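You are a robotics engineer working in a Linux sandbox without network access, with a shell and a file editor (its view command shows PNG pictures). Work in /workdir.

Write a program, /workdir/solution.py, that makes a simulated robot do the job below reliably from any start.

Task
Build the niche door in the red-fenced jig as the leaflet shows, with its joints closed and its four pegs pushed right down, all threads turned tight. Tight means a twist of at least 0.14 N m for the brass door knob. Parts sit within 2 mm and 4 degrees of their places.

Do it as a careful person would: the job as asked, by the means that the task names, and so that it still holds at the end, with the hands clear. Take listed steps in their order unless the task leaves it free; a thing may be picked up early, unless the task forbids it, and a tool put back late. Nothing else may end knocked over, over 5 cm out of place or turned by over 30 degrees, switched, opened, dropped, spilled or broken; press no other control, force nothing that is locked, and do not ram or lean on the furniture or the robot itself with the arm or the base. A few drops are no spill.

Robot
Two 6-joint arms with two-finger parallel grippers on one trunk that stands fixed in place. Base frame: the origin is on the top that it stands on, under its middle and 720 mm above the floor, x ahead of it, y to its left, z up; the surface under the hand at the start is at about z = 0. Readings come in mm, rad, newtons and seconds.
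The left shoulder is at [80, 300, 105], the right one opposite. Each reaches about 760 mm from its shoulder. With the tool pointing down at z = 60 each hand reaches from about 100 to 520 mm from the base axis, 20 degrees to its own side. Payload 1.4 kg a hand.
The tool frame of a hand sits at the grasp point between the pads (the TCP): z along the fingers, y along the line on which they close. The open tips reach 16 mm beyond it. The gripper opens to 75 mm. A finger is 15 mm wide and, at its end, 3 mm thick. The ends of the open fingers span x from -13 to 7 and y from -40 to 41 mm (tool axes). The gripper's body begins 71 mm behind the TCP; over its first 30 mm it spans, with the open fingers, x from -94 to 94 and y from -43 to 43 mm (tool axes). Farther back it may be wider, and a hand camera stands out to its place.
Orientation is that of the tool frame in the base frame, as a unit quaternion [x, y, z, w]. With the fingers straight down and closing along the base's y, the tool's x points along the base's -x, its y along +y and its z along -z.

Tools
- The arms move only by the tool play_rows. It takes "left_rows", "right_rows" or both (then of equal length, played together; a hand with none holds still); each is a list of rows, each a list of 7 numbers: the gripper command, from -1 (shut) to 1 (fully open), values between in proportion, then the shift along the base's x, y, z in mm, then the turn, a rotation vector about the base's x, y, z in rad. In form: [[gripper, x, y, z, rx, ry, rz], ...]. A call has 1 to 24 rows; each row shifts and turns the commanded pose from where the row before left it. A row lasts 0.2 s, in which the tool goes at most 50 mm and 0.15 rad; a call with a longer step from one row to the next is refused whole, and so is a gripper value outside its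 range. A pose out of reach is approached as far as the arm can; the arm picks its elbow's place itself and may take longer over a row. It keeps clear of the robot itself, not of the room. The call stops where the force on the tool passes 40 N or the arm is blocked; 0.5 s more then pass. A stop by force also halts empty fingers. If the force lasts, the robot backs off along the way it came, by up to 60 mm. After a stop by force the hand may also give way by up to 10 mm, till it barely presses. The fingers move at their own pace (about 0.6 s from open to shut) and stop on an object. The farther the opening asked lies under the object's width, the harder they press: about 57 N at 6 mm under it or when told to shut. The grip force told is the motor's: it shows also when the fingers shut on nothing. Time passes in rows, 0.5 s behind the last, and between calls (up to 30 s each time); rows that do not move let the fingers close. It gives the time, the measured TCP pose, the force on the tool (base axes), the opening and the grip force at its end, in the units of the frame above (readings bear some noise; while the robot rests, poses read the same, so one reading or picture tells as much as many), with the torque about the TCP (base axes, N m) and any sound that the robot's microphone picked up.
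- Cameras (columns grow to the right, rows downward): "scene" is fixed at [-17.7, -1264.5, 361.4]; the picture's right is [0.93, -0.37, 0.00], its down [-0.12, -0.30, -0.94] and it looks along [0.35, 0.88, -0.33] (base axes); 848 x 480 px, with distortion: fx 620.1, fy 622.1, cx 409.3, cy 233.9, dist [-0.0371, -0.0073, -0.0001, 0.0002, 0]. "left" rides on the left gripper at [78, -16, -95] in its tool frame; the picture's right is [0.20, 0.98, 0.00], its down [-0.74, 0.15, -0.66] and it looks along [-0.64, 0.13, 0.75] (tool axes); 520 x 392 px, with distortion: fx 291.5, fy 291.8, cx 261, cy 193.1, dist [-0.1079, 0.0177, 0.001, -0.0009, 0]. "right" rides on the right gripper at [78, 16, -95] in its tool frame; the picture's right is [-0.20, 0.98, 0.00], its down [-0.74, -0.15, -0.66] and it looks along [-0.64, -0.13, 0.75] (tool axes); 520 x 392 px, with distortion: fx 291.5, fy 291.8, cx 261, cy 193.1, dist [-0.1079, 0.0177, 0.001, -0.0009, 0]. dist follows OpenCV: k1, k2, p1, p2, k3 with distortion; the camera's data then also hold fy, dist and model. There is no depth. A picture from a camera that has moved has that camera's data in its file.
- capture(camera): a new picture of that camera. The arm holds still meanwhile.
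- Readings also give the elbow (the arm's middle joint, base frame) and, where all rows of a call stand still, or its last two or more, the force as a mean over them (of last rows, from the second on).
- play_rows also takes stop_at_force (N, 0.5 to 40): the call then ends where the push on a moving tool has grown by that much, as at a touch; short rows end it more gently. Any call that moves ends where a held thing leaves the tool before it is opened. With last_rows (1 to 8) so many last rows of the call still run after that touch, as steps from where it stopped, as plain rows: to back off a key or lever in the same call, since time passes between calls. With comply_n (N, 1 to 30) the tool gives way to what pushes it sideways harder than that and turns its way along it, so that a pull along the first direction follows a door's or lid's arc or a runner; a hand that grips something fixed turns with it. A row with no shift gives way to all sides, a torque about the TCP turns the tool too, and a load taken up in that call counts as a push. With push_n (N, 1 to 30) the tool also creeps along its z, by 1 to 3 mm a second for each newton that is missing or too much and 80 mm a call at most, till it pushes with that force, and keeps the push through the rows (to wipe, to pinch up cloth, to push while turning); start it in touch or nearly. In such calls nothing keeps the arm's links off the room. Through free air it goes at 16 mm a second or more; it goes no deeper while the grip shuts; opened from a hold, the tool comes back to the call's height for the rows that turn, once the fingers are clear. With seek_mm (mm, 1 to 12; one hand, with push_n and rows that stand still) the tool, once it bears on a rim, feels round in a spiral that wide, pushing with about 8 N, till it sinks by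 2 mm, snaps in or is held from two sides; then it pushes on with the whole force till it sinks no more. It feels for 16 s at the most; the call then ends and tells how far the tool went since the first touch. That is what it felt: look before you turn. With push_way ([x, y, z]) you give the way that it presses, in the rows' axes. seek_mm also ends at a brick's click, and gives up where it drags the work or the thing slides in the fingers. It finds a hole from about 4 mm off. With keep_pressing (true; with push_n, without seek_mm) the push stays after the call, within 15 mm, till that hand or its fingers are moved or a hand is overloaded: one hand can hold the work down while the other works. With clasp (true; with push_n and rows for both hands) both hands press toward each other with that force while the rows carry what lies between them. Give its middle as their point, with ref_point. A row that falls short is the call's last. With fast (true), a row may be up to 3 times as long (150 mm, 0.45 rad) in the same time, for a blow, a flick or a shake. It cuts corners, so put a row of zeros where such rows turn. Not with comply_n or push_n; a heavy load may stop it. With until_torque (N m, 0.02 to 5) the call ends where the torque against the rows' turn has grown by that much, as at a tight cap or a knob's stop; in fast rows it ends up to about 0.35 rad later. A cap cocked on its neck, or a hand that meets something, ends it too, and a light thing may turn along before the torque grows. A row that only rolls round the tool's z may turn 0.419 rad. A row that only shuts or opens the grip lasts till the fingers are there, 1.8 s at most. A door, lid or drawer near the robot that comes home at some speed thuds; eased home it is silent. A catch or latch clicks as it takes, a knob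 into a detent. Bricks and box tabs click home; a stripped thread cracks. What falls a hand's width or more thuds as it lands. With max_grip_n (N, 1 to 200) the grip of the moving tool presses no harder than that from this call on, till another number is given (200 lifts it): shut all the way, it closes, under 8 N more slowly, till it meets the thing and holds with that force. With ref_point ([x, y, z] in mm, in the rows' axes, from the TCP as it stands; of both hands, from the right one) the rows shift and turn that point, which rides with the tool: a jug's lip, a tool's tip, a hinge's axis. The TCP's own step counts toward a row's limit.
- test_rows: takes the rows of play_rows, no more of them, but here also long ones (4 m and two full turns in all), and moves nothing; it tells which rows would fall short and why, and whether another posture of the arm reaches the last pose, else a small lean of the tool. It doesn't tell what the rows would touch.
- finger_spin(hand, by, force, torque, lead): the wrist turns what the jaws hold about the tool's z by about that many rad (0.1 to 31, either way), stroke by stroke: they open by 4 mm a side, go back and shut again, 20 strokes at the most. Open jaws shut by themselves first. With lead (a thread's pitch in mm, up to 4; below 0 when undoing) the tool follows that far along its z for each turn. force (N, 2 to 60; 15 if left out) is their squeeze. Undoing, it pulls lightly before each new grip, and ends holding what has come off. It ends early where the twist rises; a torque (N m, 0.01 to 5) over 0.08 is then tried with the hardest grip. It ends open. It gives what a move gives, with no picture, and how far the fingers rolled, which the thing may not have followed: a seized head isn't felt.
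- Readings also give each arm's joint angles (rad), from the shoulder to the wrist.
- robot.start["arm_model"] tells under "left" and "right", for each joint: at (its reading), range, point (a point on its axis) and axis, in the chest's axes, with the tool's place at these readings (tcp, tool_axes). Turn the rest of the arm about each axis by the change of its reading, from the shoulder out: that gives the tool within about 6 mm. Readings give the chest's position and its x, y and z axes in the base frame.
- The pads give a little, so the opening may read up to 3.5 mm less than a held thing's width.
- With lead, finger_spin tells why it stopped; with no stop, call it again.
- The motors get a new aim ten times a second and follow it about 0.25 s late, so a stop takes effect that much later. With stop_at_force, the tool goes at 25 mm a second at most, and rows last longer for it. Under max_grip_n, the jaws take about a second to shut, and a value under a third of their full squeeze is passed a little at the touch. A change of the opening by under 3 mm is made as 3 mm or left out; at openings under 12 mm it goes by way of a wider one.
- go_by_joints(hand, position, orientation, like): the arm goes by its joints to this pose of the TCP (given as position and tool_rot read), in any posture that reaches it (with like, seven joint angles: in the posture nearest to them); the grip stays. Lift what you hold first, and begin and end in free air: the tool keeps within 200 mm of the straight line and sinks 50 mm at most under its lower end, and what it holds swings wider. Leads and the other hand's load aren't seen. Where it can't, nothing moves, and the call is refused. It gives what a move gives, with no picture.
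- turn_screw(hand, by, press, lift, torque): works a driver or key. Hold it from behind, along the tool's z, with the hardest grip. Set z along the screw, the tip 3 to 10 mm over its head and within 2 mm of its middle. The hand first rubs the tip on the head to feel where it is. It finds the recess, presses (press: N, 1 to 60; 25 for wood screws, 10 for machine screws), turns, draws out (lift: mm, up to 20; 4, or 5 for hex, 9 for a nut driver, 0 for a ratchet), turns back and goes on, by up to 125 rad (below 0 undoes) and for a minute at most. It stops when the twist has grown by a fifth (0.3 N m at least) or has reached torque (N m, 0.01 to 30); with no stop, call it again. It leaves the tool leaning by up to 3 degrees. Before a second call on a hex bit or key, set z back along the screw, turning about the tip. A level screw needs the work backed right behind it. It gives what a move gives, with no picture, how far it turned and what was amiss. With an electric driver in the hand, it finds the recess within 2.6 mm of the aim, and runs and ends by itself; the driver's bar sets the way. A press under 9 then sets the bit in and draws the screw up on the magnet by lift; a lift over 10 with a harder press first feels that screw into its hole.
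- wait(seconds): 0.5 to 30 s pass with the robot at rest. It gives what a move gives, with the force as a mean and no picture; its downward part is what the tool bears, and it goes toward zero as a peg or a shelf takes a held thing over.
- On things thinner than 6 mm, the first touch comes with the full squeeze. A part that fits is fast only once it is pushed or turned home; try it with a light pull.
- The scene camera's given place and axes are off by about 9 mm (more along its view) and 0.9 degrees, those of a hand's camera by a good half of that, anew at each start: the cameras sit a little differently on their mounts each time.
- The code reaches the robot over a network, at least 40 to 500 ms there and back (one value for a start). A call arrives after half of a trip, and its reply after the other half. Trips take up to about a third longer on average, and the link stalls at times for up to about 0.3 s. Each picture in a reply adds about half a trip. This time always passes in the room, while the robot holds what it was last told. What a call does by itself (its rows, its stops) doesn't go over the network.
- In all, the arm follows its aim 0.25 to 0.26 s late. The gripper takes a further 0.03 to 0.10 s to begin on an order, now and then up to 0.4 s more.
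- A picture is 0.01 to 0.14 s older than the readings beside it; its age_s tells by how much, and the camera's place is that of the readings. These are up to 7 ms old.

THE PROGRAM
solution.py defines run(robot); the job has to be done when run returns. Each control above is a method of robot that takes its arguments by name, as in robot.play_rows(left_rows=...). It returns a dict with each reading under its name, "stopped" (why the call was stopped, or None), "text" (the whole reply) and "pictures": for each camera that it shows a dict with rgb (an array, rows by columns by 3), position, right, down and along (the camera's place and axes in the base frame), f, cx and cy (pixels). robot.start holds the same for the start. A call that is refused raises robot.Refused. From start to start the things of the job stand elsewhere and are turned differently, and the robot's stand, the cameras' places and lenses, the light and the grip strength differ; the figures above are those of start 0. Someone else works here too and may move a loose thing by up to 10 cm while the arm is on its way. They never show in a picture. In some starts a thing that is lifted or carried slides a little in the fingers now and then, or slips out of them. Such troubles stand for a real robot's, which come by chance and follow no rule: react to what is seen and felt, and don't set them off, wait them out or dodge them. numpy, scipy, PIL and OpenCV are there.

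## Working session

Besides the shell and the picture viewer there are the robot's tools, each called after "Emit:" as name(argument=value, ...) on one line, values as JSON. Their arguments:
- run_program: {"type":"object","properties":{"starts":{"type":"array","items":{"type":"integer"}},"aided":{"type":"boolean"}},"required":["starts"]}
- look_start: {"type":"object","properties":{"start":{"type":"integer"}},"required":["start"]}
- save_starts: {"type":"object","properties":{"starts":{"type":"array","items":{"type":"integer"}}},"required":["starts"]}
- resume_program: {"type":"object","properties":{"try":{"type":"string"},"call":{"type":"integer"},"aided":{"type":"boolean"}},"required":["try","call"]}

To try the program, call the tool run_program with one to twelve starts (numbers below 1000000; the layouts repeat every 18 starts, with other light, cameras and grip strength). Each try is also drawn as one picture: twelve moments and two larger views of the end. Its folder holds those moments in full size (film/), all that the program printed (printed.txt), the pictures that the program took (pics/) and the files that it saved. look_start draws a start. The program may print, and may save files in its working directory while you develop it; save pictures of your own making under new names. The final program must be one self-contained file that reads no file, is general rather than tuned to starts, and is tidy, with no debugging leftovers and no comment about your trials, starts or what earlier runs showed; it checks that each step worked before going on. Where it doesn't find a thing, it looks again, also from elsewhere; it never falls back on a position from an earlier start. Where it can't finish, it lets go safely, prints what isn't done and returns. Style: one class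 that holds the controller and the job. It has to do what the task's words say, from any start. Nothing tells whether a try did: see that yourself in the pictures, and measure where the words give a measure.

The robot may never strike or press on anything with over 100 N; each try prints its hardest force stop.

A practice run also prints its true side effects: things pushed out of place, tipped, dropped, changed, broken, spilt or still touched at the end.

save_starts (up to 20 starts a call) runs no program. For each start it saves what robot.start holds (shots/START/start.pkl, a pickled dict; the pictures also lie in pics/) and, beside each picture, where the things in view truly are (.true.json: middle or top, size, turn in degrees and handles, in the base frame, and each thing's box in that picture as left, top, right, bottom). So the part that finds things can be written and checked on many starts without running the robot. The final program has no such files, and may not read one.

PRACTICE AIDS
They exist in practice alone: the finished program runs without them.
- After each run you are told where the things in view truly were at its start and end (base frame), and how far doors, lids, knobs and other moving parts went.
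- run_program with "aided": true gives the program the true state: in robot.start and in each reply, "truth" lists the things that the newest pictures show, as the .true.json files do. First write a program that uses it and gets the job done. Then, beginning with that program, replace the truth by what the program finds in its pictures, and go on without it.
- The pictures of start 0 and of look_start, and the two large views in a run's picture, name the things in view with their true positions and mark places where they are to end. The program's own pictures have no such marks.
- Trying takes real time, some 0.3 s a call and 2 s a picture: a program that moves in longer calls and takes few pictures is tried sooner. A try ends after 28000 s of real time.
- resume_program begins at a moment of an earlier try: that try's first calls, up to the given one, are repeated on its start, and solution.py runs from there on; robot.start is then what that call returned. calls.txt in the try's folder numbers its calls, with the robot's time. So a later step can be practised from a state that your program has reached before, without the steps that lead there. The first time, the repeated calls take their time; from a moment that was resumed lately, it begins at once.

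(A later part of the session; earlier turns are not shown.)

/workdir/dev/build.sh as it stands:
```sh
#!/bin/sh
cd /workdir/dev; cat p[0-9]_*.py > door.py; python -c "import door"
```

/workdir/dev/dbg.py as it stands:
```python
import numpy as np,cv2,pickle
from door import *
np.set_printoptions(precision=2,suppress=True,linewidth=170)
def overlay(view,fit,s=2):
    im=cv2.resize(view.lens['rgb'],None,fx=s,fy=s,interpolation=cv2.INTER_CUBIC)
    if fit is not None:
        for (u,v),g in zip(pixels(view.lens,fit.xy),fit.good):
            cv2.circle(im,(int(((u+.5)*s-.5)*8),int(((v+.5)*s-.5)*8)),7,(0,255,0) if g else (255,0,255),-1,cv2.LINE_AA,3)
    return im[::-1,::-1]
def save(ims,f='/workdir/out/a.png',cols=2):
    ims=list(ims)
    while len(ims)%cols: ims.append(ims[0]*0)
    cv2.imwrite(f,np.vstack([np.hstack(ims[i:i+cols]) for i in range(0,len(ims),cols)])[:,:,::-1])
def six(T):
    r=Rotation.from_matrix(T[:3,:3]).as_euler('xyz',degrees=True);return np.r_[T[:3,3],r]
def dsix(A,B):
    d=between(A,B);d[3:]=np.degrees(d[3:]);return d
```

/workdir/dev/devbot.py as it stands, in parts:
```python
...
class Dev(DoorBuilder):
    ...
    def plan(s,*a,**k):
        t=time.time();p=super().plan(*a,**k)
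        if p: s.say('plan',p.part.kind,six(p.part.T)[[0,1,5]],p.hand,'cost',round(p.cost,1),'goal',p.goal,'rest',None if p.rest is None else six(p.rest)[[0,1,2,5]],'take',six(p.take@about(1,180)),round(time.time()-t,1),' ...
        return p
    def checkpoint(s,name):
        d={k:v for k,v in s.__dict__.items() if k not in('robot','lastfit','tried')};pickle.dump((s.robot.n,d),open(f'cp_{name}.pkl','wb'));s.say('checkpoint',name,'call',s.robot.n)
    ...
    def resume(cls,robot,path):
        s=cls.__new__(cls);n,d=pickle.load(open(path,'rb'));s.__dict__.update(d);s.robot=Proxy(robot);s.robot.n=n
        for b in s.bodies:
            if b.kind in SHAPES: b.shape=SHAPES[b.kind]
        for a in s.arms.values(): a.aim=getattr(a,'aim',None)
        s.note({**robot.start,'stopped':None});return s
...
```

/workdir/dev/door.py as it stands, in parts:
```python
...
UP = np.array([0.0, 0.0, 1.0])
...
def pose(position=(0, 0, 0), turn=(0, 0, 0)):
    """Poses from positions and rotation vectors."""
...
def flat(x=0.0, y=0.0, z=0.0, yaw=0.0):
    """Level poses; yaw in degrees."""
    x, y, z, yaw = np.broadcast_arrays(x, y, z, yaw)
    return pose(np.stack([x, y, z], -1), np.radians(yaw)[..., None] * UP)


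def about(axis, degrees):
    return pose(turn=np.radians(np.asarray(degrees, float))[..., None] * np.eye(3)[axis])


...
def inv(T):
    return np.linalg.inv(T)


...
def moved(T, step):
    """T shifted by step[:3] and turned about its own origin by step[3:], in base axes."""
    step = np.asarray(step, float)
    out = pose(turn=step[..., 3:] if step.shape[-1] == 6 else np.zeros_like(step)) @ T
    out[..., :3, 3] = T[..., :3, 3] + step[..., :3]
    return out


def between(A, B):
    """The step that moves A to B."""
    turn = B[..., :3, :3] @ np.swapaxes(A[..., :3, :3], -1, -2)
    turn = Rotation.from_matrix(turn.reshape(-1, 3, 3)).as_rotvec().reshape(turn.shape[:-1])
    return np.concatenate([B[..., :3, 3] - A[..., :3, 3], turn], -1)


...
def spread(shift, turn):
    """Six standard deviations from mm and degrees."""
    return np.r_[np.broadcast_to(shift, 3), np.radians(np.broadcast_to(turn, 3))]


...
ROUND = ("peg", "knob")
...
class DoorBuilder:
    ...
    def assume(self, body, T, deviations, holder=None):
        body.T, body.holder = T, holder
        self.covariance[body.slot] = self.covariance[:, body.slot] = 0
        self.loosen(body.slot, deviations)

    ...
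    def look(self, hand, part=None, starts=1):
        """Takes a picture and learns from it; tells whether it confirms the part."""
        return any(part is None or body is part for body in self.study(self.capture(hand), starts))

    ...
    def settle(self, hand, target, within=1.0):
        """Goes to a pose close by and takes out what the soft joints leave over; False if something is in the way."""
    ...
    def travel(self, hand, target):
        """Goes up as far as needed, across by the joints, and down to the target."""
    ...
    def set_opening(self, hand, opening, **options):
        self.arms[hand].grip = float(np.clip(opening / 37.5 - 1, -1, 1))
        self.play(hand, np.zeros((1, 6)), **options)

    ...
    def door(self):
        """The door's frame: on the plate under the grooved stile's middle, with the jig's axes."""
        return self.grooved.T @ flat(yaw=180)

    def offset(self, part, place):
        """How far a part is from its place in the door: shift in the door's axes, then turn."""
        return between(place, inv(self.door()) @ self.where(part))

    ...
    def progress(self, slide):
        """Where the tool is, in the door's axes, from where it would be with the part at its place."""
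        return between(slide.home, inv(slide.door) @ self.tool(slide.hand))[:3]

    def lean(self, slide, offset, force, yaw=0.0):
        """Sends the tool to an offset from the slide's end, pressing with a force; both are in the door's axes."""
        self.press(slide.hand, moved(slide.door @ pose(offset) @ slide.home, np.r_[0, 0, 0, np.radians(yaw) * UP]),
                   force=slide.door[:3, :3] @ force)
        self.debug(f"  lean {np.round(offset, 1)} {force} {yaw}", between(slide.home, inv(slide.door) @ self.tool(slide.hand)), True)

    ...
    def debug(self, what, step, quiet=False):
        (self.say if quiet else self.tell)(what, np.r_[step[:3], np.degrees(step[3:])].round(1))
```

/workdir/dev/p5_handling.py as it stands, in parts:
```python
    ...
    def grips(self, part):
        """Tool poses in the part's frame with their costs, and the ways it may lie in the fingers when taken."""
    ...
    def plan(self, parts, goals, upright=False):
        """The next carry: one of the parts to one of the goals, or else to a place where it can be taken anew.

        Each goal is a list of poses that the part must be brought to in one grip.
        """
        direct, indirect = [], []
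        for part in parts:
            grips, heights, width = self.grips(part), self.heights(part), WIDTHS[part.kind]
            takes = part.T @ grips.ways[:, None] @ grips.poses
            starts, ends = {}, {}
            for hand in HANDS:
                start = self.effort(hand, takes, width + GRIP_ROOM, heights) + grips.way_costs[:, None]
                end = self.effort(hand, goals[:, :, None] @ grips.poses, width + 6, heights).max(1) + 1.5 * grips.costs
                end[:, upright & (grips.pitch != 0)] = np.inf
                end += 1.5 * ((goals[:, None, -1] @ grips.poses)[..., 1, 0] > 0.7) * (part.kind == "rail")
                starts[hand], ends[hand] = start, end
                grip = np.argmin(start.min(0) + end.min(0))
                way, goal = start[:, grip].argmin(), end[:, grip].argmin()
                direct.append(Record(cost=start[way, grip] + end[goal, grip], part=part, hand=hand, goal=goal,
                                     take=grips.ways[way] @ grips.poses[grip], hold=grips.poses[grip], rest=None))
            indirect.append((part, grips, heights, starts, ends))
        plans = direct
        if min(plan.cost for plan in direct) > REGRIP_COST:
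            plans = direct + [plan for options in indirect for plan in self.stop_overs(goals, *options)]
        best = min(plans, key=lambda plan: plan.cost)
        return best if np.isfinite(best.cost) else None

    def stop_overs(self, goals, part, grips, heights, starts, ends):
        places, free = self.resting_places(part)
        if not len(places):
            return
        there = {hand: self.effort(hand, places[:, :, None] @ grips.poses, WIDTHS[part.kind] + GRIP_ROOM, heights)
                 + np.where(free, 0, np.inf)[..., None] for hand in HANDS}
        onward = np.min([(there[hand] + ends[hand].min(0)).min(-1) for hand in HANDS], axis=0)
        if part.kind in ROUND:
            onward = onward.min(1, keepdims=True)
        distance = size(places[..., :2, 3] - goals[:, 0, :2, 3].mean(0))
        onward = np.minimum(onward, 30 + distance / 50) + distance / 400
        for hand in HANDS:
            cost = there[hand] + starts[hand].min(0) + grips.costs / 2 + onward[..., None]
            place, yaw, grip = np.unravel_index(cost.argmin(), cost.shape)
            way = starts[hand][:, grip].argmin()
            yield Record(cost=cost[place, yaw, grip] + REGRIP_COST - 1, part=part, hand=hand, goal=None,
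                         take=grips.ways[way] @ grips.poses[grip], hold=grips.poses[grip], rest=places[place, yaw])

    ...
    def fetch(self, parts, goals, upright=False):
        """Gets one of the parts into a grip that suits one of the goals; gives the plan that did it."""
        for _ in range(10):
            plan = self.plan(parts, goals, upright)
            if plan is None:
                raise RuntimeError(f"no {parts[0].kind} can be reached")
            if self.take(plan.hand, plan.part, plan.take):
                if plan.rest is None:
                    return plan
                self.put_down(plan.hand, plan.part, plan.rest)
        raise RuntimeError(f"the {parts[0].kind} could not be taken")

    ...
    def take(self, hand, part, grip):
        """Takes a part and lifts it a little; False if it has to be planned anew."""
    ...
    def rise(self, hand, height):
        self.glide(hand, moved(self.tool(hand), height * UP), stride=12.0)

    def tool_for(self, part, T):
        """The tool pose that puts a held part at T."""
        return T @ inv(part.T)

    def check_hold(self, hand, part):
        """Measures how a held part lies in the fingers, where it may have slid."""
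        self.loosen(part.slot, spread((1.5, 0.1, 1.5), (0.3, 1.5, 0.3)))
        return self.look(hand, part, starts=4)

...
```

```bash
cd /workdir; grep -v "^#" runs/015_start0/log.txt | cut -c1-130 | sed 's/  */ /g' | head -120; grep look runs/015_start0/log.txt | tail -8 | cut -c1-230
```

```text
 weak [('peg', 5, 0.0)]
 weak [('slat', 147, 0.48), ('slat', 189, 0.45)]
plan rail [ 309.91 -600.11 -2.08] right cost 1.0 goal 0 rest None take [-0. 0. 24.5 0. -0. 0. ] 0.0 s
 lean [ -3.5 -42. 0. ] (0, 0, -2) 0.0 [ -3.7 -42.4 -1.1 0. 0. -0.2]
 lean [ -2.5 -27. 0. ] (0.0, 1.5, -2) 0.0 [ -1.9 -23.7 -1.3 0.4 0.1 0.3]
 lean [ 0. -23.7 0. ] (np.float64(3.0), 0, -2) -2.0 [ 1.7 -23.5 -1. -0.2 -0.2 -0.6]
 lean [ 0. -19.7 0. ] (np.float64(1.5), 3, -2) -1.0 [ 1.8 -13.9 -1.5 0.8 -0.2 -0.1]
 lean [0. 0. 0.] (np.float64(1.0), 1.5, -2) 0.0 [ 2.1 1.7 -1.6 0.3 0. 0.2]
 lean [0 0 0] (np.float64(2.0), 6, -2) 0.0 [ 2.1 4.6 -1.6 0.9 -0.2 0.4]
 lean [ 2.1 4.6 -0. ] (0, 0, 0) 0.0 [ 2.4 1.9 -0.8 -0.4 0.4 0. ]
 lean [7. 2.5 1. ] (np.float64(2.0), 0, 0) 0.0 [ 8.4 2.1 0.8 -0.3 -0.6 0.2]
 lean [1. 2.5 1. ] (0, 0, 0) 0.0 [ 2.9 1.9 -0.5 -0.5 -0.1 0.1]
left at [ 0.2 0.5 -0. -0. 0. 0.1]
plan rail [ 281.15 -754.19 -103.24] right cost 3.9 goal 0 rest None take [ -3.08 0. 25.74 0. -20. 0. ] 0.0 s
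 lean [ 3.5 -42. 0. ] (0, 0, -2) 0.0 [ 3.1 -41.9 -0.6 0.2 -0.1 0.3]
 lean [ 2.5 -27. 0. ] (0.0, 1.5, -2) 0.0 [ 3.6 -28. -0.8 0.2 -0.2 0.4]
 lean [ 0. -28. 0.] (np.float64(-3.0), 0, -2) 2.0 [ -3.5 -30.2 -0.8 0.5 0.9 1.2]
 lean [ 0. -24. 0.] (np.float64(-1.5), 3, -2) 1.0 [ -2.8 -21. -1. 1.9 0.7 1.2]
 lean [ 0. -5. 0.] (np.float64(-1.0), 1.5, -2) 0.0 [-3.2 -3.6 -1. 1.4 0.6 0.6]
 lean [0. 0. 0.] (np.float64(-1.0), np.float64(1.5), -2) 0.0 [-3.1 -0.2 -1. 1. 0.9 0.4]
 lean [0 0 0] (np.float64(-2.0), 6, -2) 0.0 [-2.5 1. -1. 1.1 0.9 0.3]
 lean [-2.5 1. -0. ] (0, 0, 0) 0.0 [-2.4 -1.1 -0.4 0.2 0.4 0.2]
 lean [-7. -1.2 1. ] (np.float64(-2.0), 0, 0) 0.0 [-9.5 -3.7 2.3 -0. 0.8 0.3]
 lean [-1. -1.2 1. ] (0, 0, 0) 0.0 [ 0.6 -3.8 3.3 0.1 -0.1 0.3]
left at [-2.1 -0.7 -0. 0. 0. 0. ]
checkpoint rails call 76
plan slat [243.3 -60.17 8.37] right cost 0.6 goal 0 rest None take [-0. 0. 18.8 0. -0. 0. ] 0.0 s
 weak [('slat', 199, 0.44)]
 weak [('slat', 136, 0.36)]
 lean [ 0. -166.1 0. ] (0, 0, -2) 0.0 [ 1.3 -166.6 -0.2 -0.1 0. 0.1]
 lean [ 0. -150.6 0. ] (0.0, 1.5, -2) 0.0 [ 1.5 -147.6 -0.9 0.3 -0.3 -0. ]
 lean [ 0. -131.6 0. ] (0.0, np.float64(1.5), -2) 0.0 [ 1.7 -128.7 -1.2 0.3 -0.3 -0. ]
 lean [ 0. -112.7 0. ] (0.0, np.float64(1.5), -2) 0.0 [ 1.7 -108.8 -1.4 0.5 -0.1 0.1]
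 lean [ 0. -92.8 0. ] (0.0, np.float64(1.5), -2) 0.0 [ 2.2 -87.8 -1.6 0.5 -0.2 0.1]
 lean [ 0. -71.8 0. ] (0.0, np.float64(1.5), -2) 0.0 [ 1.5 -68.2 -1.8 0.5 -0.2 0.2]
 lean [ 0. -52.2 0. ] (0.0, np.float64(1.5), -2) 0.0 [ -0.1 -47.5 -1.8 0.5 -0.1 0.2]
 lean [ 0. -31.5 0. ] (0.0, np.float64(1.5), -2) 0.0 [ 0.4 -27.6 -1.6 0.7 -0. 0.2]
 lean [ 0. -20. 0.] (0.0, np.float64(1.5), -2) 0.0 [ 0.7 -16.3 -1.5 0.6 -0.2 0.1]
 lean [ 0.7 -16.3 -0. ] (0, 0, 0) 0.0 [ 1.1 -16.7 -1.2 -0.4 -0. 0.4]
left at [ 1. -17.9 -0.1 0. 0. 0.1]
 lean [ 0. -11. 0.] (0, 1.5, 0) 0.0 [ -0.4 -10.3 -0. 0.9 0.1 0.2]
 lean [0 0 0] (0, 1.5, 0) 0.0 [-1.3 0.2 -0.3 0.6 0.1 0.2]
 lean [0 0 0] (0, 4, 0) 0.0 [-1.1 0.6 -0.5 0.6 0.4 0.2]
 lean [0 0 0] (0, 10.0, 0) 0.0 [-1.2 1.9 -0.3 0.9 0.8 0.2]
 lean [ 0 -6 0] (0, 0, 0) 0.0 [ 0.4 -6.8 -1.1 0.2 0.3 0.1]
pushed to [ 0.6 -0.8 -0.1 -0. 0. -0.1]
checkpoint board0 call 121
plan slat [284.44 61.62 -3.88] right cost 1.0 goal 0 rest None take [-0. 0. 18.8 0. -0. 0. ] 0.0 s
 weak [('slat', 64, 0.45)]
 lean [ 0. -116.8 0. ] (0, 0, -2) 0.0 [ 2.6 -116.7 -1.5 0.1 -0.4 0.1]
 lean [ 0. -100.9 0. ] (0.0, 1.5, -2) 0.0 [ 1.8 -100.8 -1.3 0.6 -0.3 -0.1]
 lean [ 0. -84.8 0. ] (0.0, np.float64(1.5), -2) 0.0 [ 2.3 -83.5 -1.3 0.6 -0.3 -0.1]
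 lean [ 0. -67.5 0. ] (0.0, np.float64(1.5), -2) 0.0 [ 2.1 -65.4 -1.3 0.8 -0.1 -0.1]
 lean [ 0. -49.4 0. ] (0.0, np.float64(1.5), -2) 0.0 [ 3.2 -48.3 -1.4 0.8 -0.2 -0.2]
 lean [ 0. -32.3 0. ] (0.0, np.float64(1.5), -2) 0.0 [ 1.8 -31.1 -1.7 0.7 -0.1 -0.1]
 lean [ 0. -20. 0.] (0.0, np.float64(1.5), -2) 0.0 [ 1.7 -19.9 -1.5 0.7 -0.1 -0.2]
 lean [ 1.7 -19.9 -0. ] (0, 0, 0) 0.0 [ 1.5 -20.8 -1. 0.4 -0.1 -0.1]
left at [ 1.2 -21.2 -0.1 -0. 0. -0.7]
 weak [('slat', 232, 0.38)]
 lean [ 0. -13.5 0. ] (0, 1.5, 0) 0.0 [ -0.2 -13.4 -1.4 0.5 -0. 0.1]
 lean [0 0 0] (0, 1.5, 0) 0.0 [-0.5 -1. -1. 0.4 0.1 0.1]
 lean [0 0 0] (0, 4, 0) 0.0 [-0.6 -0.1 -1.3 0.4 0. 0.1]
 lean [0 0 0] (0, 10.0, 0) 0.0 [-0.5 0.8 -1. 0.7 -0.2 0.1]
 lean [ 0 -6 0] (0, 0, 0) 0.0 [-0.6 -5.9 -2.1 -0.1 0. 0.1]
pushed to [ 0. -1.7 -0. -0. -0. 0. ]
checkpoint board1 call 163
plan slat [192.12 173.92 178.28] right cost 2.1 goal 0 rest None take [-0. 0.85 18.76 -5. -0. 0. ] 0.0 s
 weak [('slat', 217, 0.29)]
 lean [ 0. -67.5 0. ] (0, 0, -2) 0.0 [ 0.5 -68.2 -0.1 0.1 -0.1 -0.2]
 lean [ 0. -51.7 0. ] (0.0, 1.5, -2) 0.0 [ 0.1 -51.6 -2.6 -0. -0. 0.4]
 lean [ 0. -35.6 0. ] (0.0, np.float64(1.5), -2) 0.0 [ 0.2 -33.8 -2.9 0.3 0.2 0.1]
 lean [ 0. -20. 0.] (0.0, np.float64(1.5), -2) 0.0 [ 0.8 -17.8 -2.9 0.7 0.3 0.2]
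 lean [ 0.8 -17.8 -0. ] (0, 0, 0) 0.0 [ -0.1 -16.9 -2. 0.3 0.6 -0.1]
left at [ 0.6 -16.9 -0.1 -0. 0. -0.2]
 weak [('slat', 235, 0.29)]
 lean [ 0. -11.1 0. ] (0, 1.5, 0) 0.0 [ 0.8 -7.6 -0.1 0.7 -0. 0. ]
 lean [0 0 0] (0, 1.5, 0) 0.0 [ 1.1 -1.4 -0.2 -0.1 -0. 0. ]
 lean [0 0 0] (0, 4, 0) 0.0 [ 0.5 -0.7 -0.3 -0.2 -0.2 0.1]
 lean [0 0 0] (0, 10.0, 0) 0.0 [ 0.4 0.4 -0.3 -0. -0. 0.4]
 lean [ 0 -6 0] (0, 0, 0) 0.0 [ 0.4 -4.8 -1.1 -0.5 -0. 0.2]
pushed to [-0.9 -2.2 -0. -0. -0. -0.3]
checkpoint board2 call 207
plan studded stile [ 336.75 -511.22 11.09] right cost 0.7 goal 0 rest None take [-0. 0. 19.8 0. -0. 0. ] 0.0 s
 weak [('slat', 79, 0.24)]
 weak [('slat', 16, 0.19)]
 weak [('slat', 225, 0.39)]
 weak [('slat', 222, 0.38)]
 lean [ 0. -42. 0.] (0, 0, -2) 0.0 [ 0.9 -42.2 0.4 -0.1 -0.1 0. ]
 lean [ 0. -26.2 0. ] (0.0, 1.5, -2) 0.0 [ 0.9 -30.1 0.3 -0.6 -0.1 0.3]
 lean [ 0. -15. 0.] (0.0, np.float64(1.5), -2) 0.0 [ 0.6 -29.4 1. -2.7 0. 0.2]
 lean [ 0. -15. 0.] (0.0, np.float64(3.5), -2) 0.0 [ 0.3 -28.9 1.1 -2.7 -0.1 0.2]
 lean [ 0. -15. 0.] (0.0, np.float64(5.5), -2) 0.0 [ 0.6 -28.6 1.2 -2.9 -0.1 0.2]
 lean [ 0. -28.6 0. ] (0, 1, -2) 0.0 [ 0.3 -31. 0.6 -1.3 -0.1 0.2]
 lean [ 1. -28.6 0. ] (2, 2, -2) 0.0 [ 3.1 -30.8 -0.1 -0.5 -0.6 0.3]
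 lean [ 0. -15. 0.] (0.0, 1.5, -2) 0.0 [ 1.7 -29.4 1.1 -2.8 -0.4 0.3]
 lean [ 0. -15. 0.] (0.0, np.float64(3.5), -2) 0.0 [ 1.7 -28.9 1.1 -2.8 -0.4 0.3]
 lean [ 0. -15. 0.] (0.0, np.float64(5.5), -2) 0.0 [ 1.7 -28.5 1.1 -2.9 -0.5 0.1]
 lean [ 0. -28.5 0. ] (0, 1, -2) 0.0 [ 1.2 -31.1 0.4 -1.2 -0.2 0.2]
 lean [ -1. -28.5 0. ] (-2, 2, -2) 0.0 [ -4.5 -27.8 0.3 0.2 1.1 0.3]
 lean [ 0. -15. 0.] (0.0, 1.5, -2) 0.0 [ -1.4 -13.6 0.1 0.3 0.6 0.3]
 lean [ -1.4 -13.6 0. ] (0, 0, 0) 0.0 [ -2.2 -13.5 0.4 -0. 0.7 0.3]
left at [ -1.1 -13.9 0. -0. 0. -0.1]
 weak [('slat', 204, 0.31)]
 lean [ 0. -5.9 0. ] (0, 1.5, 0) 0.0 [ 0.2 -4.6 2.2 0.8 0. 0.2]
 lean [0 0 0] (0, 1.5, 0) 0.0 [ 0.2 -0.1 2.1 0.5 0. 0.2]
 lean [0 0 0] (0, 4, 0) 0.0 [-0.2 0.7 2.1 0.5 -0.2 0.2]
 lean [0 0 0] (0, 10.0, 0) 0.0 [-0.5 2.4 2.3 0.8 -0.1 0.2]
 lean [ 0 -6 0] (0, 0, 0) 0.0 [ 0.6 -5. 1.6 0.1 0. 0.3]
pushed to [-1.3 0.1 0. 0. 0. -0.3]
checkpoint board3 call 254
#207 look r dtool [0.24 0.44 0.27 0.08 0.07 0.06] [('jig', 66, 0.79), ('groo', 51, 0.92), ('stud', 248, 0.94), ('knob', 47, 0.85), ('rail', 91, 1.0), ('slat', 56, 0.98), ('slat', 113, 0.56), ('slat', 62, 1.0)]
#209 look r dtool [ 0.14  0.33 -0.25  0.07 -0.    0.03] [('jig', 87, 0.93), ('stud', 177, 0.95), ('knob', 11, 0.73), ('rail', 92, 0.85)]
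#212 look r dtool [-0.35 -0.82 -0.2   0.   -0.01  0.01] [('jig', 78, 0.83), ('stud', 181, 0.96), ('rail', 29, 0.86)]
#218 look r dtool [ 0.24 -0.13  0.05  0.06 -0.04 -0.09] [('jig', 33, 1.0), ('stud', 120, 0.78), ('rail', 55, 0.95), ('slat', 51, 0.98)]
#220 look r dtool [ 0.09  0.29 -0.23  0.01  0.   -0.03] [('jig', 32, 1.0), ('stud', 119, 0.75), ('rail', 47, 1.0), ('slat', 41, 0.98)]
#241 look r dtool [ 0.58 -0.36 -0.11  0.11 -0.13 -0.13] [('jig', 50, 0.98), ('stud', 172, 0.94), ('rail', 69, 0.99), ('slat', 10, 1.0), ('slat', 93, 0.67), ('slat', 107, 0.64)]
#243 look r dtool [-0.25  0.77 -0.91 -0.06  0.12  0.11] [('jig', 43, 0.98), ('stud', 131, 0.92), ('rail', 82, 0.91), ('slat', 44, 0.98)]
#254 look r dtool [ 0.44  0.12 -0.3   0.03 -0.03 -0.04] [('jig', 49, 1.0), ('stud', 133, 0.95), ('knob', 39, 0.79), ('rail', 86, 1.0), ('slat', 25, 0.96), ('slat', 36, 0.97), ('slat', 64, 0.97)]
```

View /workdir/runs/015_start0/film.png

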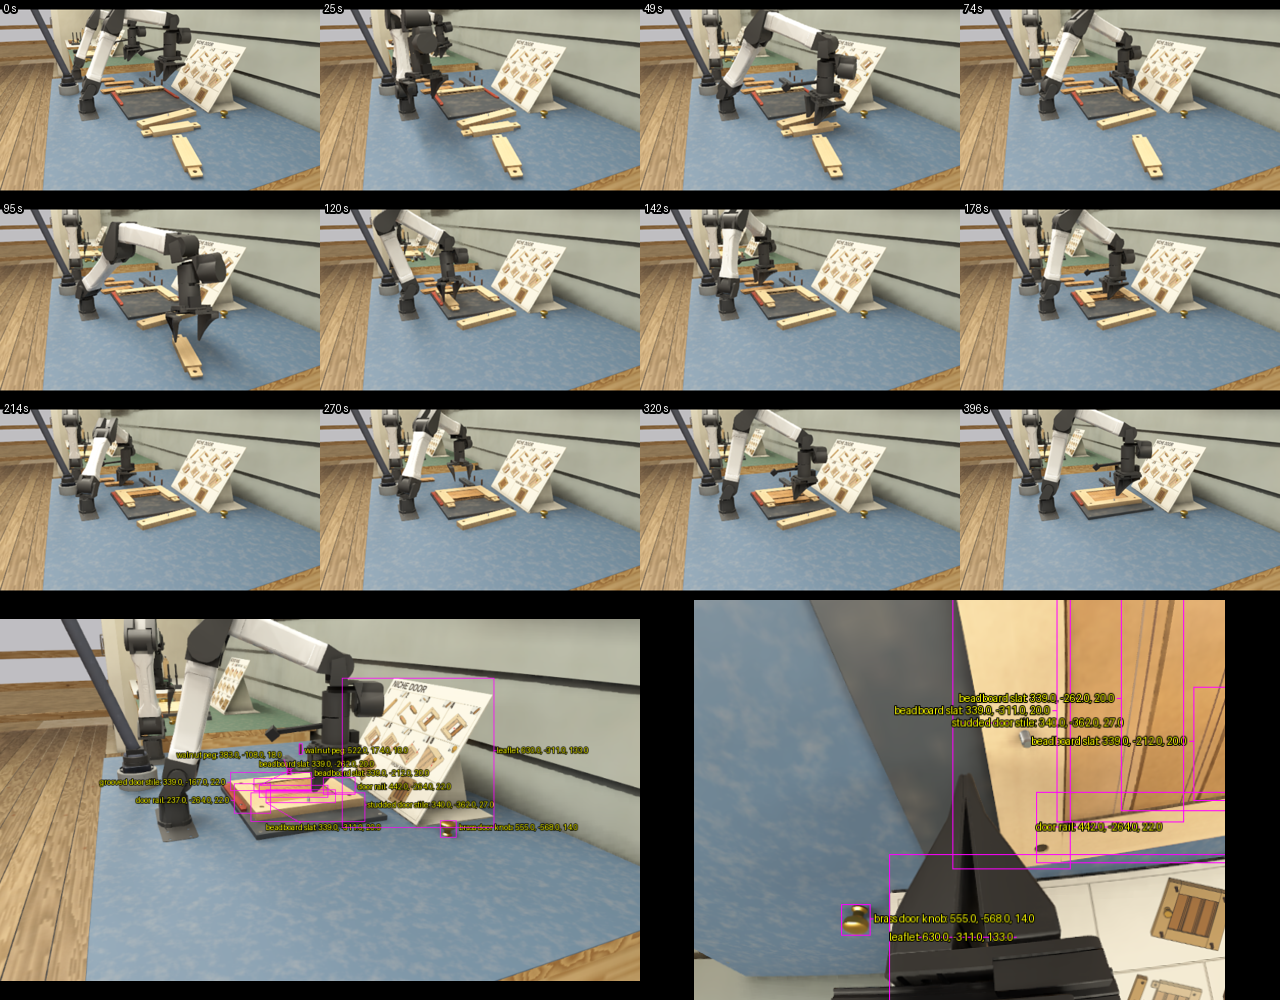

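```bash
cd /workdir/dev; python - <<'E'
p='p5_handling.py';s=open(p).read()
s=s.replace('''take=grips.ways[way] @ grips.poses[grip], hold=grips.poses[grip], rest=None''','''way=grips.ways[way], hold=grips.poses[grip], rest=None''')
s=s.replace('''take=grips.ways[way] @ grips.poses[grip], hold=grips.poses[grip], rest=places''','''way=grips.ways[way], hold=grips.poses[grip], rest=places''')
s=s.replace('''            if self.take(plan.hand, plan.part, plan.take):
''','''            if plan.part.kind in ROUND:
                plan.part.T, plan.way = plan.part.T @ plan.way, np.eye(4)
            if self.take(plan.hand, plan.part, plan.way @ plan.hold):
''')
open(p,'w').write(s)
p='devbot.py';s=open(p).read()
s=s.replace("six(p.take@about(1,180))","six(p.way@p.hold@about(1,180))")
s=s.replace("for a in s.arms.values(): a.aim=getattr(a,'aim',None)","for a in s.arms.values(): a.aim=None")
open(p,'w').write(s)
E
cat > p7_pegs.py <<'E'

    # ---- pegs and knob

    def bring_over(self, parts, place, hover, upright=False):
        """Holds one of the round parts hover mm over its place; gives the slide that leads down to it."""
        turns = place @ flat(yaw=np.arange(0, 360, 15))
        plan = self.fetch(parts, self.door() @ np.stack([moved(turns, hover * UP), turns], 1), upright)
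        hand, part, place = plan.hand, plan.part, turns[plan.goal]
        self.travel(hand, self.tool_for(part, self.door() @ moved(place, (hover + 12) * UP)))
        self.debug("held", between(part.T, part.T), True)
        before = part.T
        self.check_hold(hand, part)
        self.debug("hold", between(before, part.T))
        for _ in range(2):
            self.settle(hand, self.tool_for(part, self.door() @ moved(place, hover * UP)), within=0.7)
            self.look(hand)
        self.debug("hover", self.offset(part, place))
        return Record(hand=hand, part=part, door=self.door(), home=place @ inv(part.T), place=place)

    def drive_peg(self, pegs, place):
        slide = self.bring_over(pegs, place, 23)
        self.settle(slide.hand, slide.door @ pose((0, 0, 22)) @ slide.home, within=0.7)
        self.lean(slide, (0, 0, 17), (0, 0, -2))
        for force in (3, 6, 12, 20, 28):
            self.lean(slide, (0, 0, max(self.progress(slide)[2] - 6, 0)), (0, 0, -force))
        self.lean(slide, self.progress(slide), (0, 0, 0))
        self.debug("down", self.offset(slide.part, slide.place))
        self.assume(slide.part, self.door() @ pose((0, 0, max(self.progress(slide)[2], 0))) @ slide.place, spread((0.3, 0.3, 3), (1, 1, 0)))
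        self.set_opening(slide.hand, 25)
        self.rise(slide.hand, 30)
        self.look(slide.hand, slide.part, 4)
        self.debug("peg at", self.offset(slide.part, slide.place))
        return slide.part
E
./build.sh
cat > ../solution.py <<'E'
import sys
sys.path.insert(0,'/workdir/dev')
from devbot import *
def run(robot):
    b=Dev.resume(robot,'/workdir/runs/015_start0/cp_board3.pkl')
    loose=lambda L:[p for p in L if not p.fitted]
    for x,y in((103,-6.5),(-103,-6.5),(103,-188.5),(-103,-188.5)):
        b.drive_peg(loose(b.pegs),flat(x,y)).fitted=True
    b.checkpoint('pegs')
E
```

```text
(no output)
```

Emit:
resume_program(try="runs/015_start0", call=254, aided=true)

```text
start 0: the program ran to its end; ended at 672 s after 169 calls; force stops 0; side effects: none; picture: runs/016_start0/film.png
truly, at the start (base frame, mm): studded door stile middle [337.0, -512.0, 15.0], turned -79.0 degrees; door rail middle [310.0, -600.0, 10.0], turned -2.0 degrees; door rail middle [280.0, -754.0, 10.0], turned -103.0 degrees; beadboard slat middle [243.0, -61.0, 8.0], turned -82.0 degrees; beadboard slat middle [284.0, 61.0, 8.0], turned -94.0 degrees; beadboard slat middle [192.0, 174.0, 8.0], turned 88.0 degrees; walnut peg middle [522.0, 174.0, 18.0], turned -54.0 degrees; walnut peg middle [383.0, -108.0, 18.0], turned -110.0 degrees; walnut peg middle [508.0, 61.0, 18.0], turned -119.0 degrees; walnut peg middle [516.0, -39.0, 18.0], turned 147.0 degrees; brass door knob middle [555.0, -568.0, 14.0], turned -93.0 degrees; grooved door stile middle [340.0, -167.0, 22.0], turned -90.0 degrees; leaflet middle [630.0, -311.0, 133.0], turned -94.0 degrees
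truly, at the end (base frame, mm): studded door stile middle [339.0, -362.0, 27.0], turned -90.0 degrees; door rail middle [441.0, -264.0, 22.0], turned 90.0 degrees; door rail middle [236.0, -265.0, 22.0], turned -90.0 degrees; beadboard slat middle [339.0, -212.0, 20.0], turned -90.0 degrees; beadboard slat middle [339.0, -262.0, 20.0], turned -90.0 degrees; beadboard slat middle [339.0, -311.0, 20.0], turned -90.0 degrees; walnut peg middle [237.0, -175.0, 36.0], turned -163.0 degrees; walnut peg middle [442.0, -173.0, 32.0], turned -106.0 degrees; walnut peg middle [235.0, -356.0, 32.0], turned 105.0 degrees; walnut peg middle [447.0, -354.0, 36.0], turned 89.0 degrees; brass door knob middle [555.0, -568.0, 14.0], turned -93.0 degrees; grooved door stile middle [339.0, -167.0, 22.0], turned -90.0 degrees; leaflet middle [630.0, -311.0, 133.0], turned -94.0 degrees
hold [-0.3 -0.1  0.2  0.   0.   0. ]
hover [ 0.8 -0.4 24.9 -0.  -0.2  0. ]
down [-0.8  1.6  1.7  0.1 -1.4  0.1]
peg at [ 0.2  0.2  1.2 -0.3  0.2  0. ]
hold [-0.6  0.2 -0.5  0.2 -0.1 -0.1]
hover [-0.1  0.5 23.1  0.2 -0.1 -0.2]
down [-1.2 -0.3  9.3 -1.1 -0.4 -0. ]
peg at [-0.1 -0.   4.   0.1 -0.9  0. ]
hold [ 1.6 -0.2  0.7 -0.2 -0.2  0.1]
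hover [ 0.9  0.5 24.   0.2 -0.2 -0. ]
down [17.9  0.3 -4.8 -0.4 -0.2 -0.2]
peg at [ 0. -0.  0. -0. -0.  0.]
hold [-0.4 -0.1  0.  -0.   0.   0. ]
hover [-0.5 -0.1 22.5 -0.1  0.1 -0.2]
down [-0.1 -1.8  0.4  0.1 -0.2 -0.4]
peg at [-0.  -0.4  0.8  1.  -0.2  0. ]
```

```bash
cd /workdir; grep -A1 -B1 "lean\|plan\|peg at" runs/016_start0/log.txt | grep -v "^--" | sed 's/  */ /g;s/np.float64//g' | cut -c1-150 | head -130
```

```text
plan peg [ 383.38 -107.62 -109.88] right cost 1.4 goal 9 rest None take [ 0. 0. 37.8 0. -0. -120. ] 0.0 s
#255 t401.6 r n24 g-0.20 d[ 57.21 181.26 -5.2 3.39 0.76 93.3 ] -> [ 396.6 -211.2 79.8] F[-1.3 0.1 -0.6] w30.1 
#284 t432.9 r n2 g-1.00 d[-2.8 0.1 -9.61 -0.04 1.08 0.09] -> [ 442.8 -178. 61.5] F[ 0.1 0.5 -0.4] w7.8 
 lean [ 0 0 17] (0, 0, -2) 0.0 [-0.6 0.8 13.3 0.2 0.4 0. ]
#285 t434.2 r n3 g-1.00 d[ -1.55 0.09 -12.41 0.02 0.52 0.01] -> [ 442. -177.3 49.5] F[ 0.2 -0.2 0. ] w7.8 
 lean [0. 0. 7.3] (0, 0, -3) 0.0 [-1.4 1.5 1.4 0.2 0.2 0.2]
#286 t435.6 r n3 g-1.00 d[ -4.64 0.16 -15.42 0.06 1.56 -0.01] -> [ 441.6 -176.7 48.7] F[-0.1 -1.4 7. ] w7.8 
 lean [0 0 0] (0, 0, -6) 0.0 [-1.8 2.1 0.6 0.4 0.2 0.2]
#287 t437.1 r n4 g-1.00 d[ -9.45 0.19 -15.66 0.11 3.12 -0.09] -> [ 441. -176.7 47.9] F[-1.3 0.1 14.1] w7.8 
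 lean [0 0 0] (0, 0, -12) 0.0 [-2.4 2.1 -0.2 0.4 0.2 0.3]
#288 t438.9 r n5 g-1.00 d[-13.57 -0.13 -19.85 0.14 4.16 -0.22] -> [ 440.9 -177.1 47.6] F[-0.4 0.3 20.8] w7.8 
 lean [0 0 0] (0, 0, -20) 0.0 [-2.5 1.7 -0.5 0.3 0.4 0.4]
#289 t440.5 r n4 g-1.00 d[-14.58 -0.54 -18.61 0.12 4.15 -0.34] -> [ 438.3 -178.5 41.8] F[-1.8 -0.7 26.3] w7.8 
 lean [0 0 0] (0, 0, -28) 0.0 [-5. 0.3 -6.4 0. 1.2 0.5]
#290 t443.8 r n13 g-1.00 d[ 41.42 0.26 63.93 -0.51 -14.55 0.68] -> [ 441.8 -177.3 49.4] F[ 2.2 -0.5 4.2] w7.8 
 lean [-5. 0.3 -6.4] (0, 0, 0) 0.0 [-1.7 1.5 1.7 0.1 -1.4 0.1]
down [-0.8 1.6 1.7 0.1 -1.4 0.1]
#293 look r dtool [-0.19 0.27 -0.34 0.03 0.03 0.13] [('jig', 224, 0.78), ('groo', 164, 0.96), ('rail', 62, 1.0), ('rail', 27, 1.0), ('slat', 38, 1.0),
peg at [ 0.2 0.2 1.2 -0.3 0.2 0. ]
plan peg [522.7 175.05 -54.06] left cost 2.1 goal 19 rest None take [ -3.66 0. 39.04 0. -24. 0. ] 0.0 s
#294 t452.7 r n24 g-0.33 d[ -79.76 -237.91 27.27 -1.68 -2.86 -79.85] -> [ 360.7 -416.3 101.2] F[ 2. -0.4 0.5] w24.8 
#324 t499.9 l n3 g-1.00 d[ -1.36 4.19 -13.32 1.59 0.69 0.18] -> [ 239.5 -161.7 73.8] F[ 1. -2.1 2.6] w7.8 
 lean [ 0 0 17] (0, 0, -2) 0.0 [ 0.7 2.1 17.8 0.4 0.1 0.2]
#325 t501.1 l n2 g-1.00 d[-0.91 2.27 -9.43 0.81 0.28 0.01] -> [ 239.5 -161.7 73.3] F[ 0.6 -0.5 3.9] w7.8 
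 lean [ 0. 0. 11.8] (0, 0, -3) 0.0 [ 0.7 2.1 17.3 0.2 -0. 0.2]
#326 t502.4 l n3 g-1.00 d[ -2.5 7.11 -12.72 2.41 0.85 0.02] -> [ 237.6 -161.9 72.7] F[ 0.1 -1.5 8.3] w7.8 
 lean [ 0. 0. 11.3] (0, 0, -6) 0.0 [-1.3 1.9 16.7 0.2 -0.2 0.2]
#327 t504.2 l n5 g-1.00 d[ -5.39 15.19 -23.84 4.82 1.7 0.02] -> [ 236.7 -161.7 71.2] F[-0.5 1.9 12.5] w7.8 
 lean [ 0. 0. 10.7] (0, 0, -12) 0.0 [-2.2 2.1 15.2 0.4 -0.2 -0. ]
#328 t506.4 l n7 g-1.00 d[ -7.97 22.18 -29.68 6.43 2.26 -0. ] -> [ 238.2 -160.2 69.8] F[-1.1 1.6 20.5] w7.8 
 lean [0. 0. 9.2] (0, 0, -20) 0.0 [-0.6 3.7 13.8 0.5 -0.3 0.2]
#329 t508.5 l n7 g-1.00 d[ -8.68 23.93 -26.14 6.43 2.26 -0.04] -> [ 237.9 -158. 61. ] F[-0.6 1.9 26.6] w8.1 
 lean [0. 0. 7.8] (0, 0, -28) 0.0 [-0.8 6. 4.9 1.5 0. 0.3]
#330 t513.5 l n21 g-1.00 d[ 26.02 -69.38 98.03 -22.5 -7.91 -0.02] -> [ 237.3 -163.7 65.1] F[-1.4 2.2 0.3] w7.8 
 lean [-0.8 6. 4.9] (0, 0, 0) 0.0 [-1.5 0.5 9.2 -1.1 -0.4 -0. ]
down [-1.2 -0.3 9.3 -1.1 -0.4 -0. ]
#333 look l dtool [ 0.97 0.16 -0.5 0.1 0.02 0.08] [('jig', 280, 0.75), ('groo', 158, 0.96), ('stud', 107, 0.94), ('rail', 96, 0.99), ('rail', 81, 0.99
peg at [-0.1 -0. 4. 0.1 -0.9 0. ]
plan peg [515.94 -38.47 146.53] right cost 2.3 goal 0 rest None take [ 1.83 3.17 39.04 0. -24. -120. ] 0.0 s
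#334 t523.6 l n24 g-0.33 d[173.9 507.72 13.02 6.58 8.67 80.58] -> [409.5 347.1 107.4] F[1.3 0.8 0.8] w24.8 
#363 t564.6 r n2 g-1.00 d[ -4.28 0.74 -11.09 0.11 1.64 0.02] -> [ 439.8 -352.8 67.3] F[-1.2 -0.2 2.3] w7.8 
 lean [ 0 0 17] (0, 0, -2) 0.0 [-0.8 -0.2 18.5 -0.1 0.7 -0.1]
#364 t565.8 r n2 g-1.00 d[-2.43 0.2 -7.39 0.09 0.7 -0.01] -> [ 439.6 -352.7 67. ] F[ 0. -0.3 7. ] w7.8 
 lean [ 0. 0. 12.5] (0, 0, -3) 0.0 [-1.1 -0. 18.2 -0.2 0.4 -0.1]
#365 t566.9 r n2 g-1.00 d[-7.32 0.97 -8.58 0.29 2.16 -0.01] -> [ 439.3 -352.1 66.4] F[-3.2 -0.2 8.3] w7.8 
 lean [ 0. 0. 12.2] (0, 0, -6) 0.0 [-1.4 0.6 17.6 -0.1 0.4 0.1]
#366 t568.5 r n4 g-1.00 d[-15.27 2.05 -16.19 0.58 4.31 -0.02] -> [ 438.9 -352.5 65.9] F[-1.2 0.3 14.6] w7.8 
 lean [ 0. 0. 11.6] (0, 0, -12) 0.0 [-1.8 0.2 17.1 -0.2 0.4 -0.2]
#367 t570.2 r n5 g-1.00 d[-21.47 2.9 -19.07 0.77 5.75 -0.02] -> [ 442.8 -352.7 62.8] F[ 1.3 -0.1 18.9] w8.1 
 lean [ 0. 0. 11.1] (0, 0, -20) 0.0 [ 2.1 0.1 14.1 0.1 0.1 0.1]
#368 t572.0 r n5 g-1.00 d[-22.98 3.06 -18.82 0.77 5.74 -0.02] -> [ 455.6 -351.8 43.6] F[ 5.3 0.1 17.2] w8.1 
 lean [0. 0. 8.1] (0, 0, -28) 0.0 [14.6 1.4 -4.8 -0.1 -2.1 0.4]
#369 t576.5 r n18 g-1.00 d[ 88.86 -9.12 54.12 -2.76 -20.21 0.05] -> [ 458.6 -352.7 43.9] F[ 0.9 0. -0.4] w7.8 
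 lean [14.6 1.4 -4.8] (0, 0, 0) 0.0 [17.7 0.6 -4.8 -0.4 -0.2 -0.2]
down [17.9 0.3 -4.8 -0.4 -0.2 -0.2]
#372 look r dtool [ 0.45 -0.21 -0.07 -0.02 -0.08 0.1 ] [('jig', 69, 1.0), ('stud', 50, 0.9), ('knob', 46, 0.63), ('rail', 74, 0.97), ('slat', 15, 0.87
peg at [ 0. -0. 0. -0. -0. 0.]
plan peg [ 508.92 62. -119.32] left cost 5.9 goal None rest [ 170. -155. 0. -120.] take [ -0.95 -3.54 39.04 0. -24. 75. ] 0.1 s
#373 t585.6 r n23 g-0.33 d[-355.82 -142.01 62.21 10.46 13.34 -79.98] -> [ 102.6 -495.8 136.6] F[ 0. -1.1 0.6] w24.8 
#394 look l dtool [-0.69 0.14 0.01 0.16 0.02 0.06] [('jig', 191, 0.84), ('groo', 40, 0.65), ('stud', 119, 0.94), ('rail', 70, 1.0), ('slat', 18, 1.0),
plan peg [ 170.09 -154.59 -120.1 ] right cost 0.8 goal 23 rest None take [ 0. -0. 37.8 0. 0. 165. ] 0.0 s
#395 t625.7 l n24 g-0.20 d[219.75 461.65 24.96 11.3 7.11 101.43] -> [396.3 314.3 101.6] F[ 0.5 -0.1 -0.2] w29.8 
#414 t661.7 r n2 g-1.00 d[ 1.31 -0.11 -7.62 0.07 -0.18 0.14] -> [ 235.5 -352.9 66.8] F[ 1.3 -0.5 1.9] w7.8 
 lean [ 0 0 17] (0, 0, -2) 0.0 [ 0.9 -0.6 15.6 -0.1 -0. -0.3]
#415 t662.9 r n2 g-1.00 d[ 0.32 -0.07 -8.5 -0. -0.06 0.01] -> [ 234.9 -353.5 58.2] F[1.7 0.2 1.5] w7.8 
 lean [0. 0. 9.6] (0, 0, -3) 0.0 [ 0.4 -1.2 7. -0. 0.1 -0.3]
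#416 t664.0 r n2 g-1.00 d[ 1.03 -0.15 -11.74 0.01 -0.18 -0. ] -> [ 235.4 -353.6 51.9] F[ 0.9 -0.9 5.9] w7.8 
 lean [0. 0. 1.] (0, 0, -6) 0.0 [ 0.9 -1.3 0.8 -0.1 -0.1 -0.2]
#417 t665.3 r n2 g-1.00 d[ 2.19 -0.26 -7.22 0.02 -0.34 -0.03] -> [ 235.4 -353.9 51.6] F[ 0.2 0.5 13.6] w7.8 
 lean [0 0 0] (0, 0, -12) 0.0 [ 0.9 -1.6 0.5 -0.2 -0.2 -0.3]
#418 t666.5 r n2 g-1.00 d[ 2.73 -0.27 -8.24 0.03 -0.44 -0.05] -> [ 235.8 -353.5 51.4] F[ 0.3 1. 18.6] w7.8 
 lean [0 0 0] (0, 0, -20) 0.0 [ 1.3 -1.2 0.3 0. -0.2 -0.1]
#419 t667.6 r n2 g-1.00 d[ 2.46 -0.2 -8.17 0.03 -0.44 -0.05] -> [ 235.9 -353.2 50.6] F[-0.8 0.3 27. ] w7.8 
 lean [0 0 0] (0, 0, -28) 0.0 [ 1.4 -0.9 -0.5 0. -0.2 -0.1]
#420 t669.4 r n5 g-1.00 d[-8.34 0.15 28.35 -0.11 1.53 0.19] -> [ 234.3 -354.1 51.5] F[ 1.6 0.8 -0.5] w7.8 
 lean [ 1.4 -0.9 -0.5] (0, 0, 0) 0.0 [-0.2 -1.9 0.4 0.1 -0.2 -0.4]
down [-0.1 -1.8 0.4 0.1 -0.2 -0.4]
#423 look r dtool [ 0.02 0.62 -0.57 -0.08 -0.08 0.02] [('jig', 192, 0.95), ('stud', 85, 0.93), ('rail', 72, 1.0), ('rail', 94, 1.0), ('slat', 12, 1.0)
peg at [-0. -0.4 0.8 1. -0.2 0. ]
checkpoint pegs call 423
```

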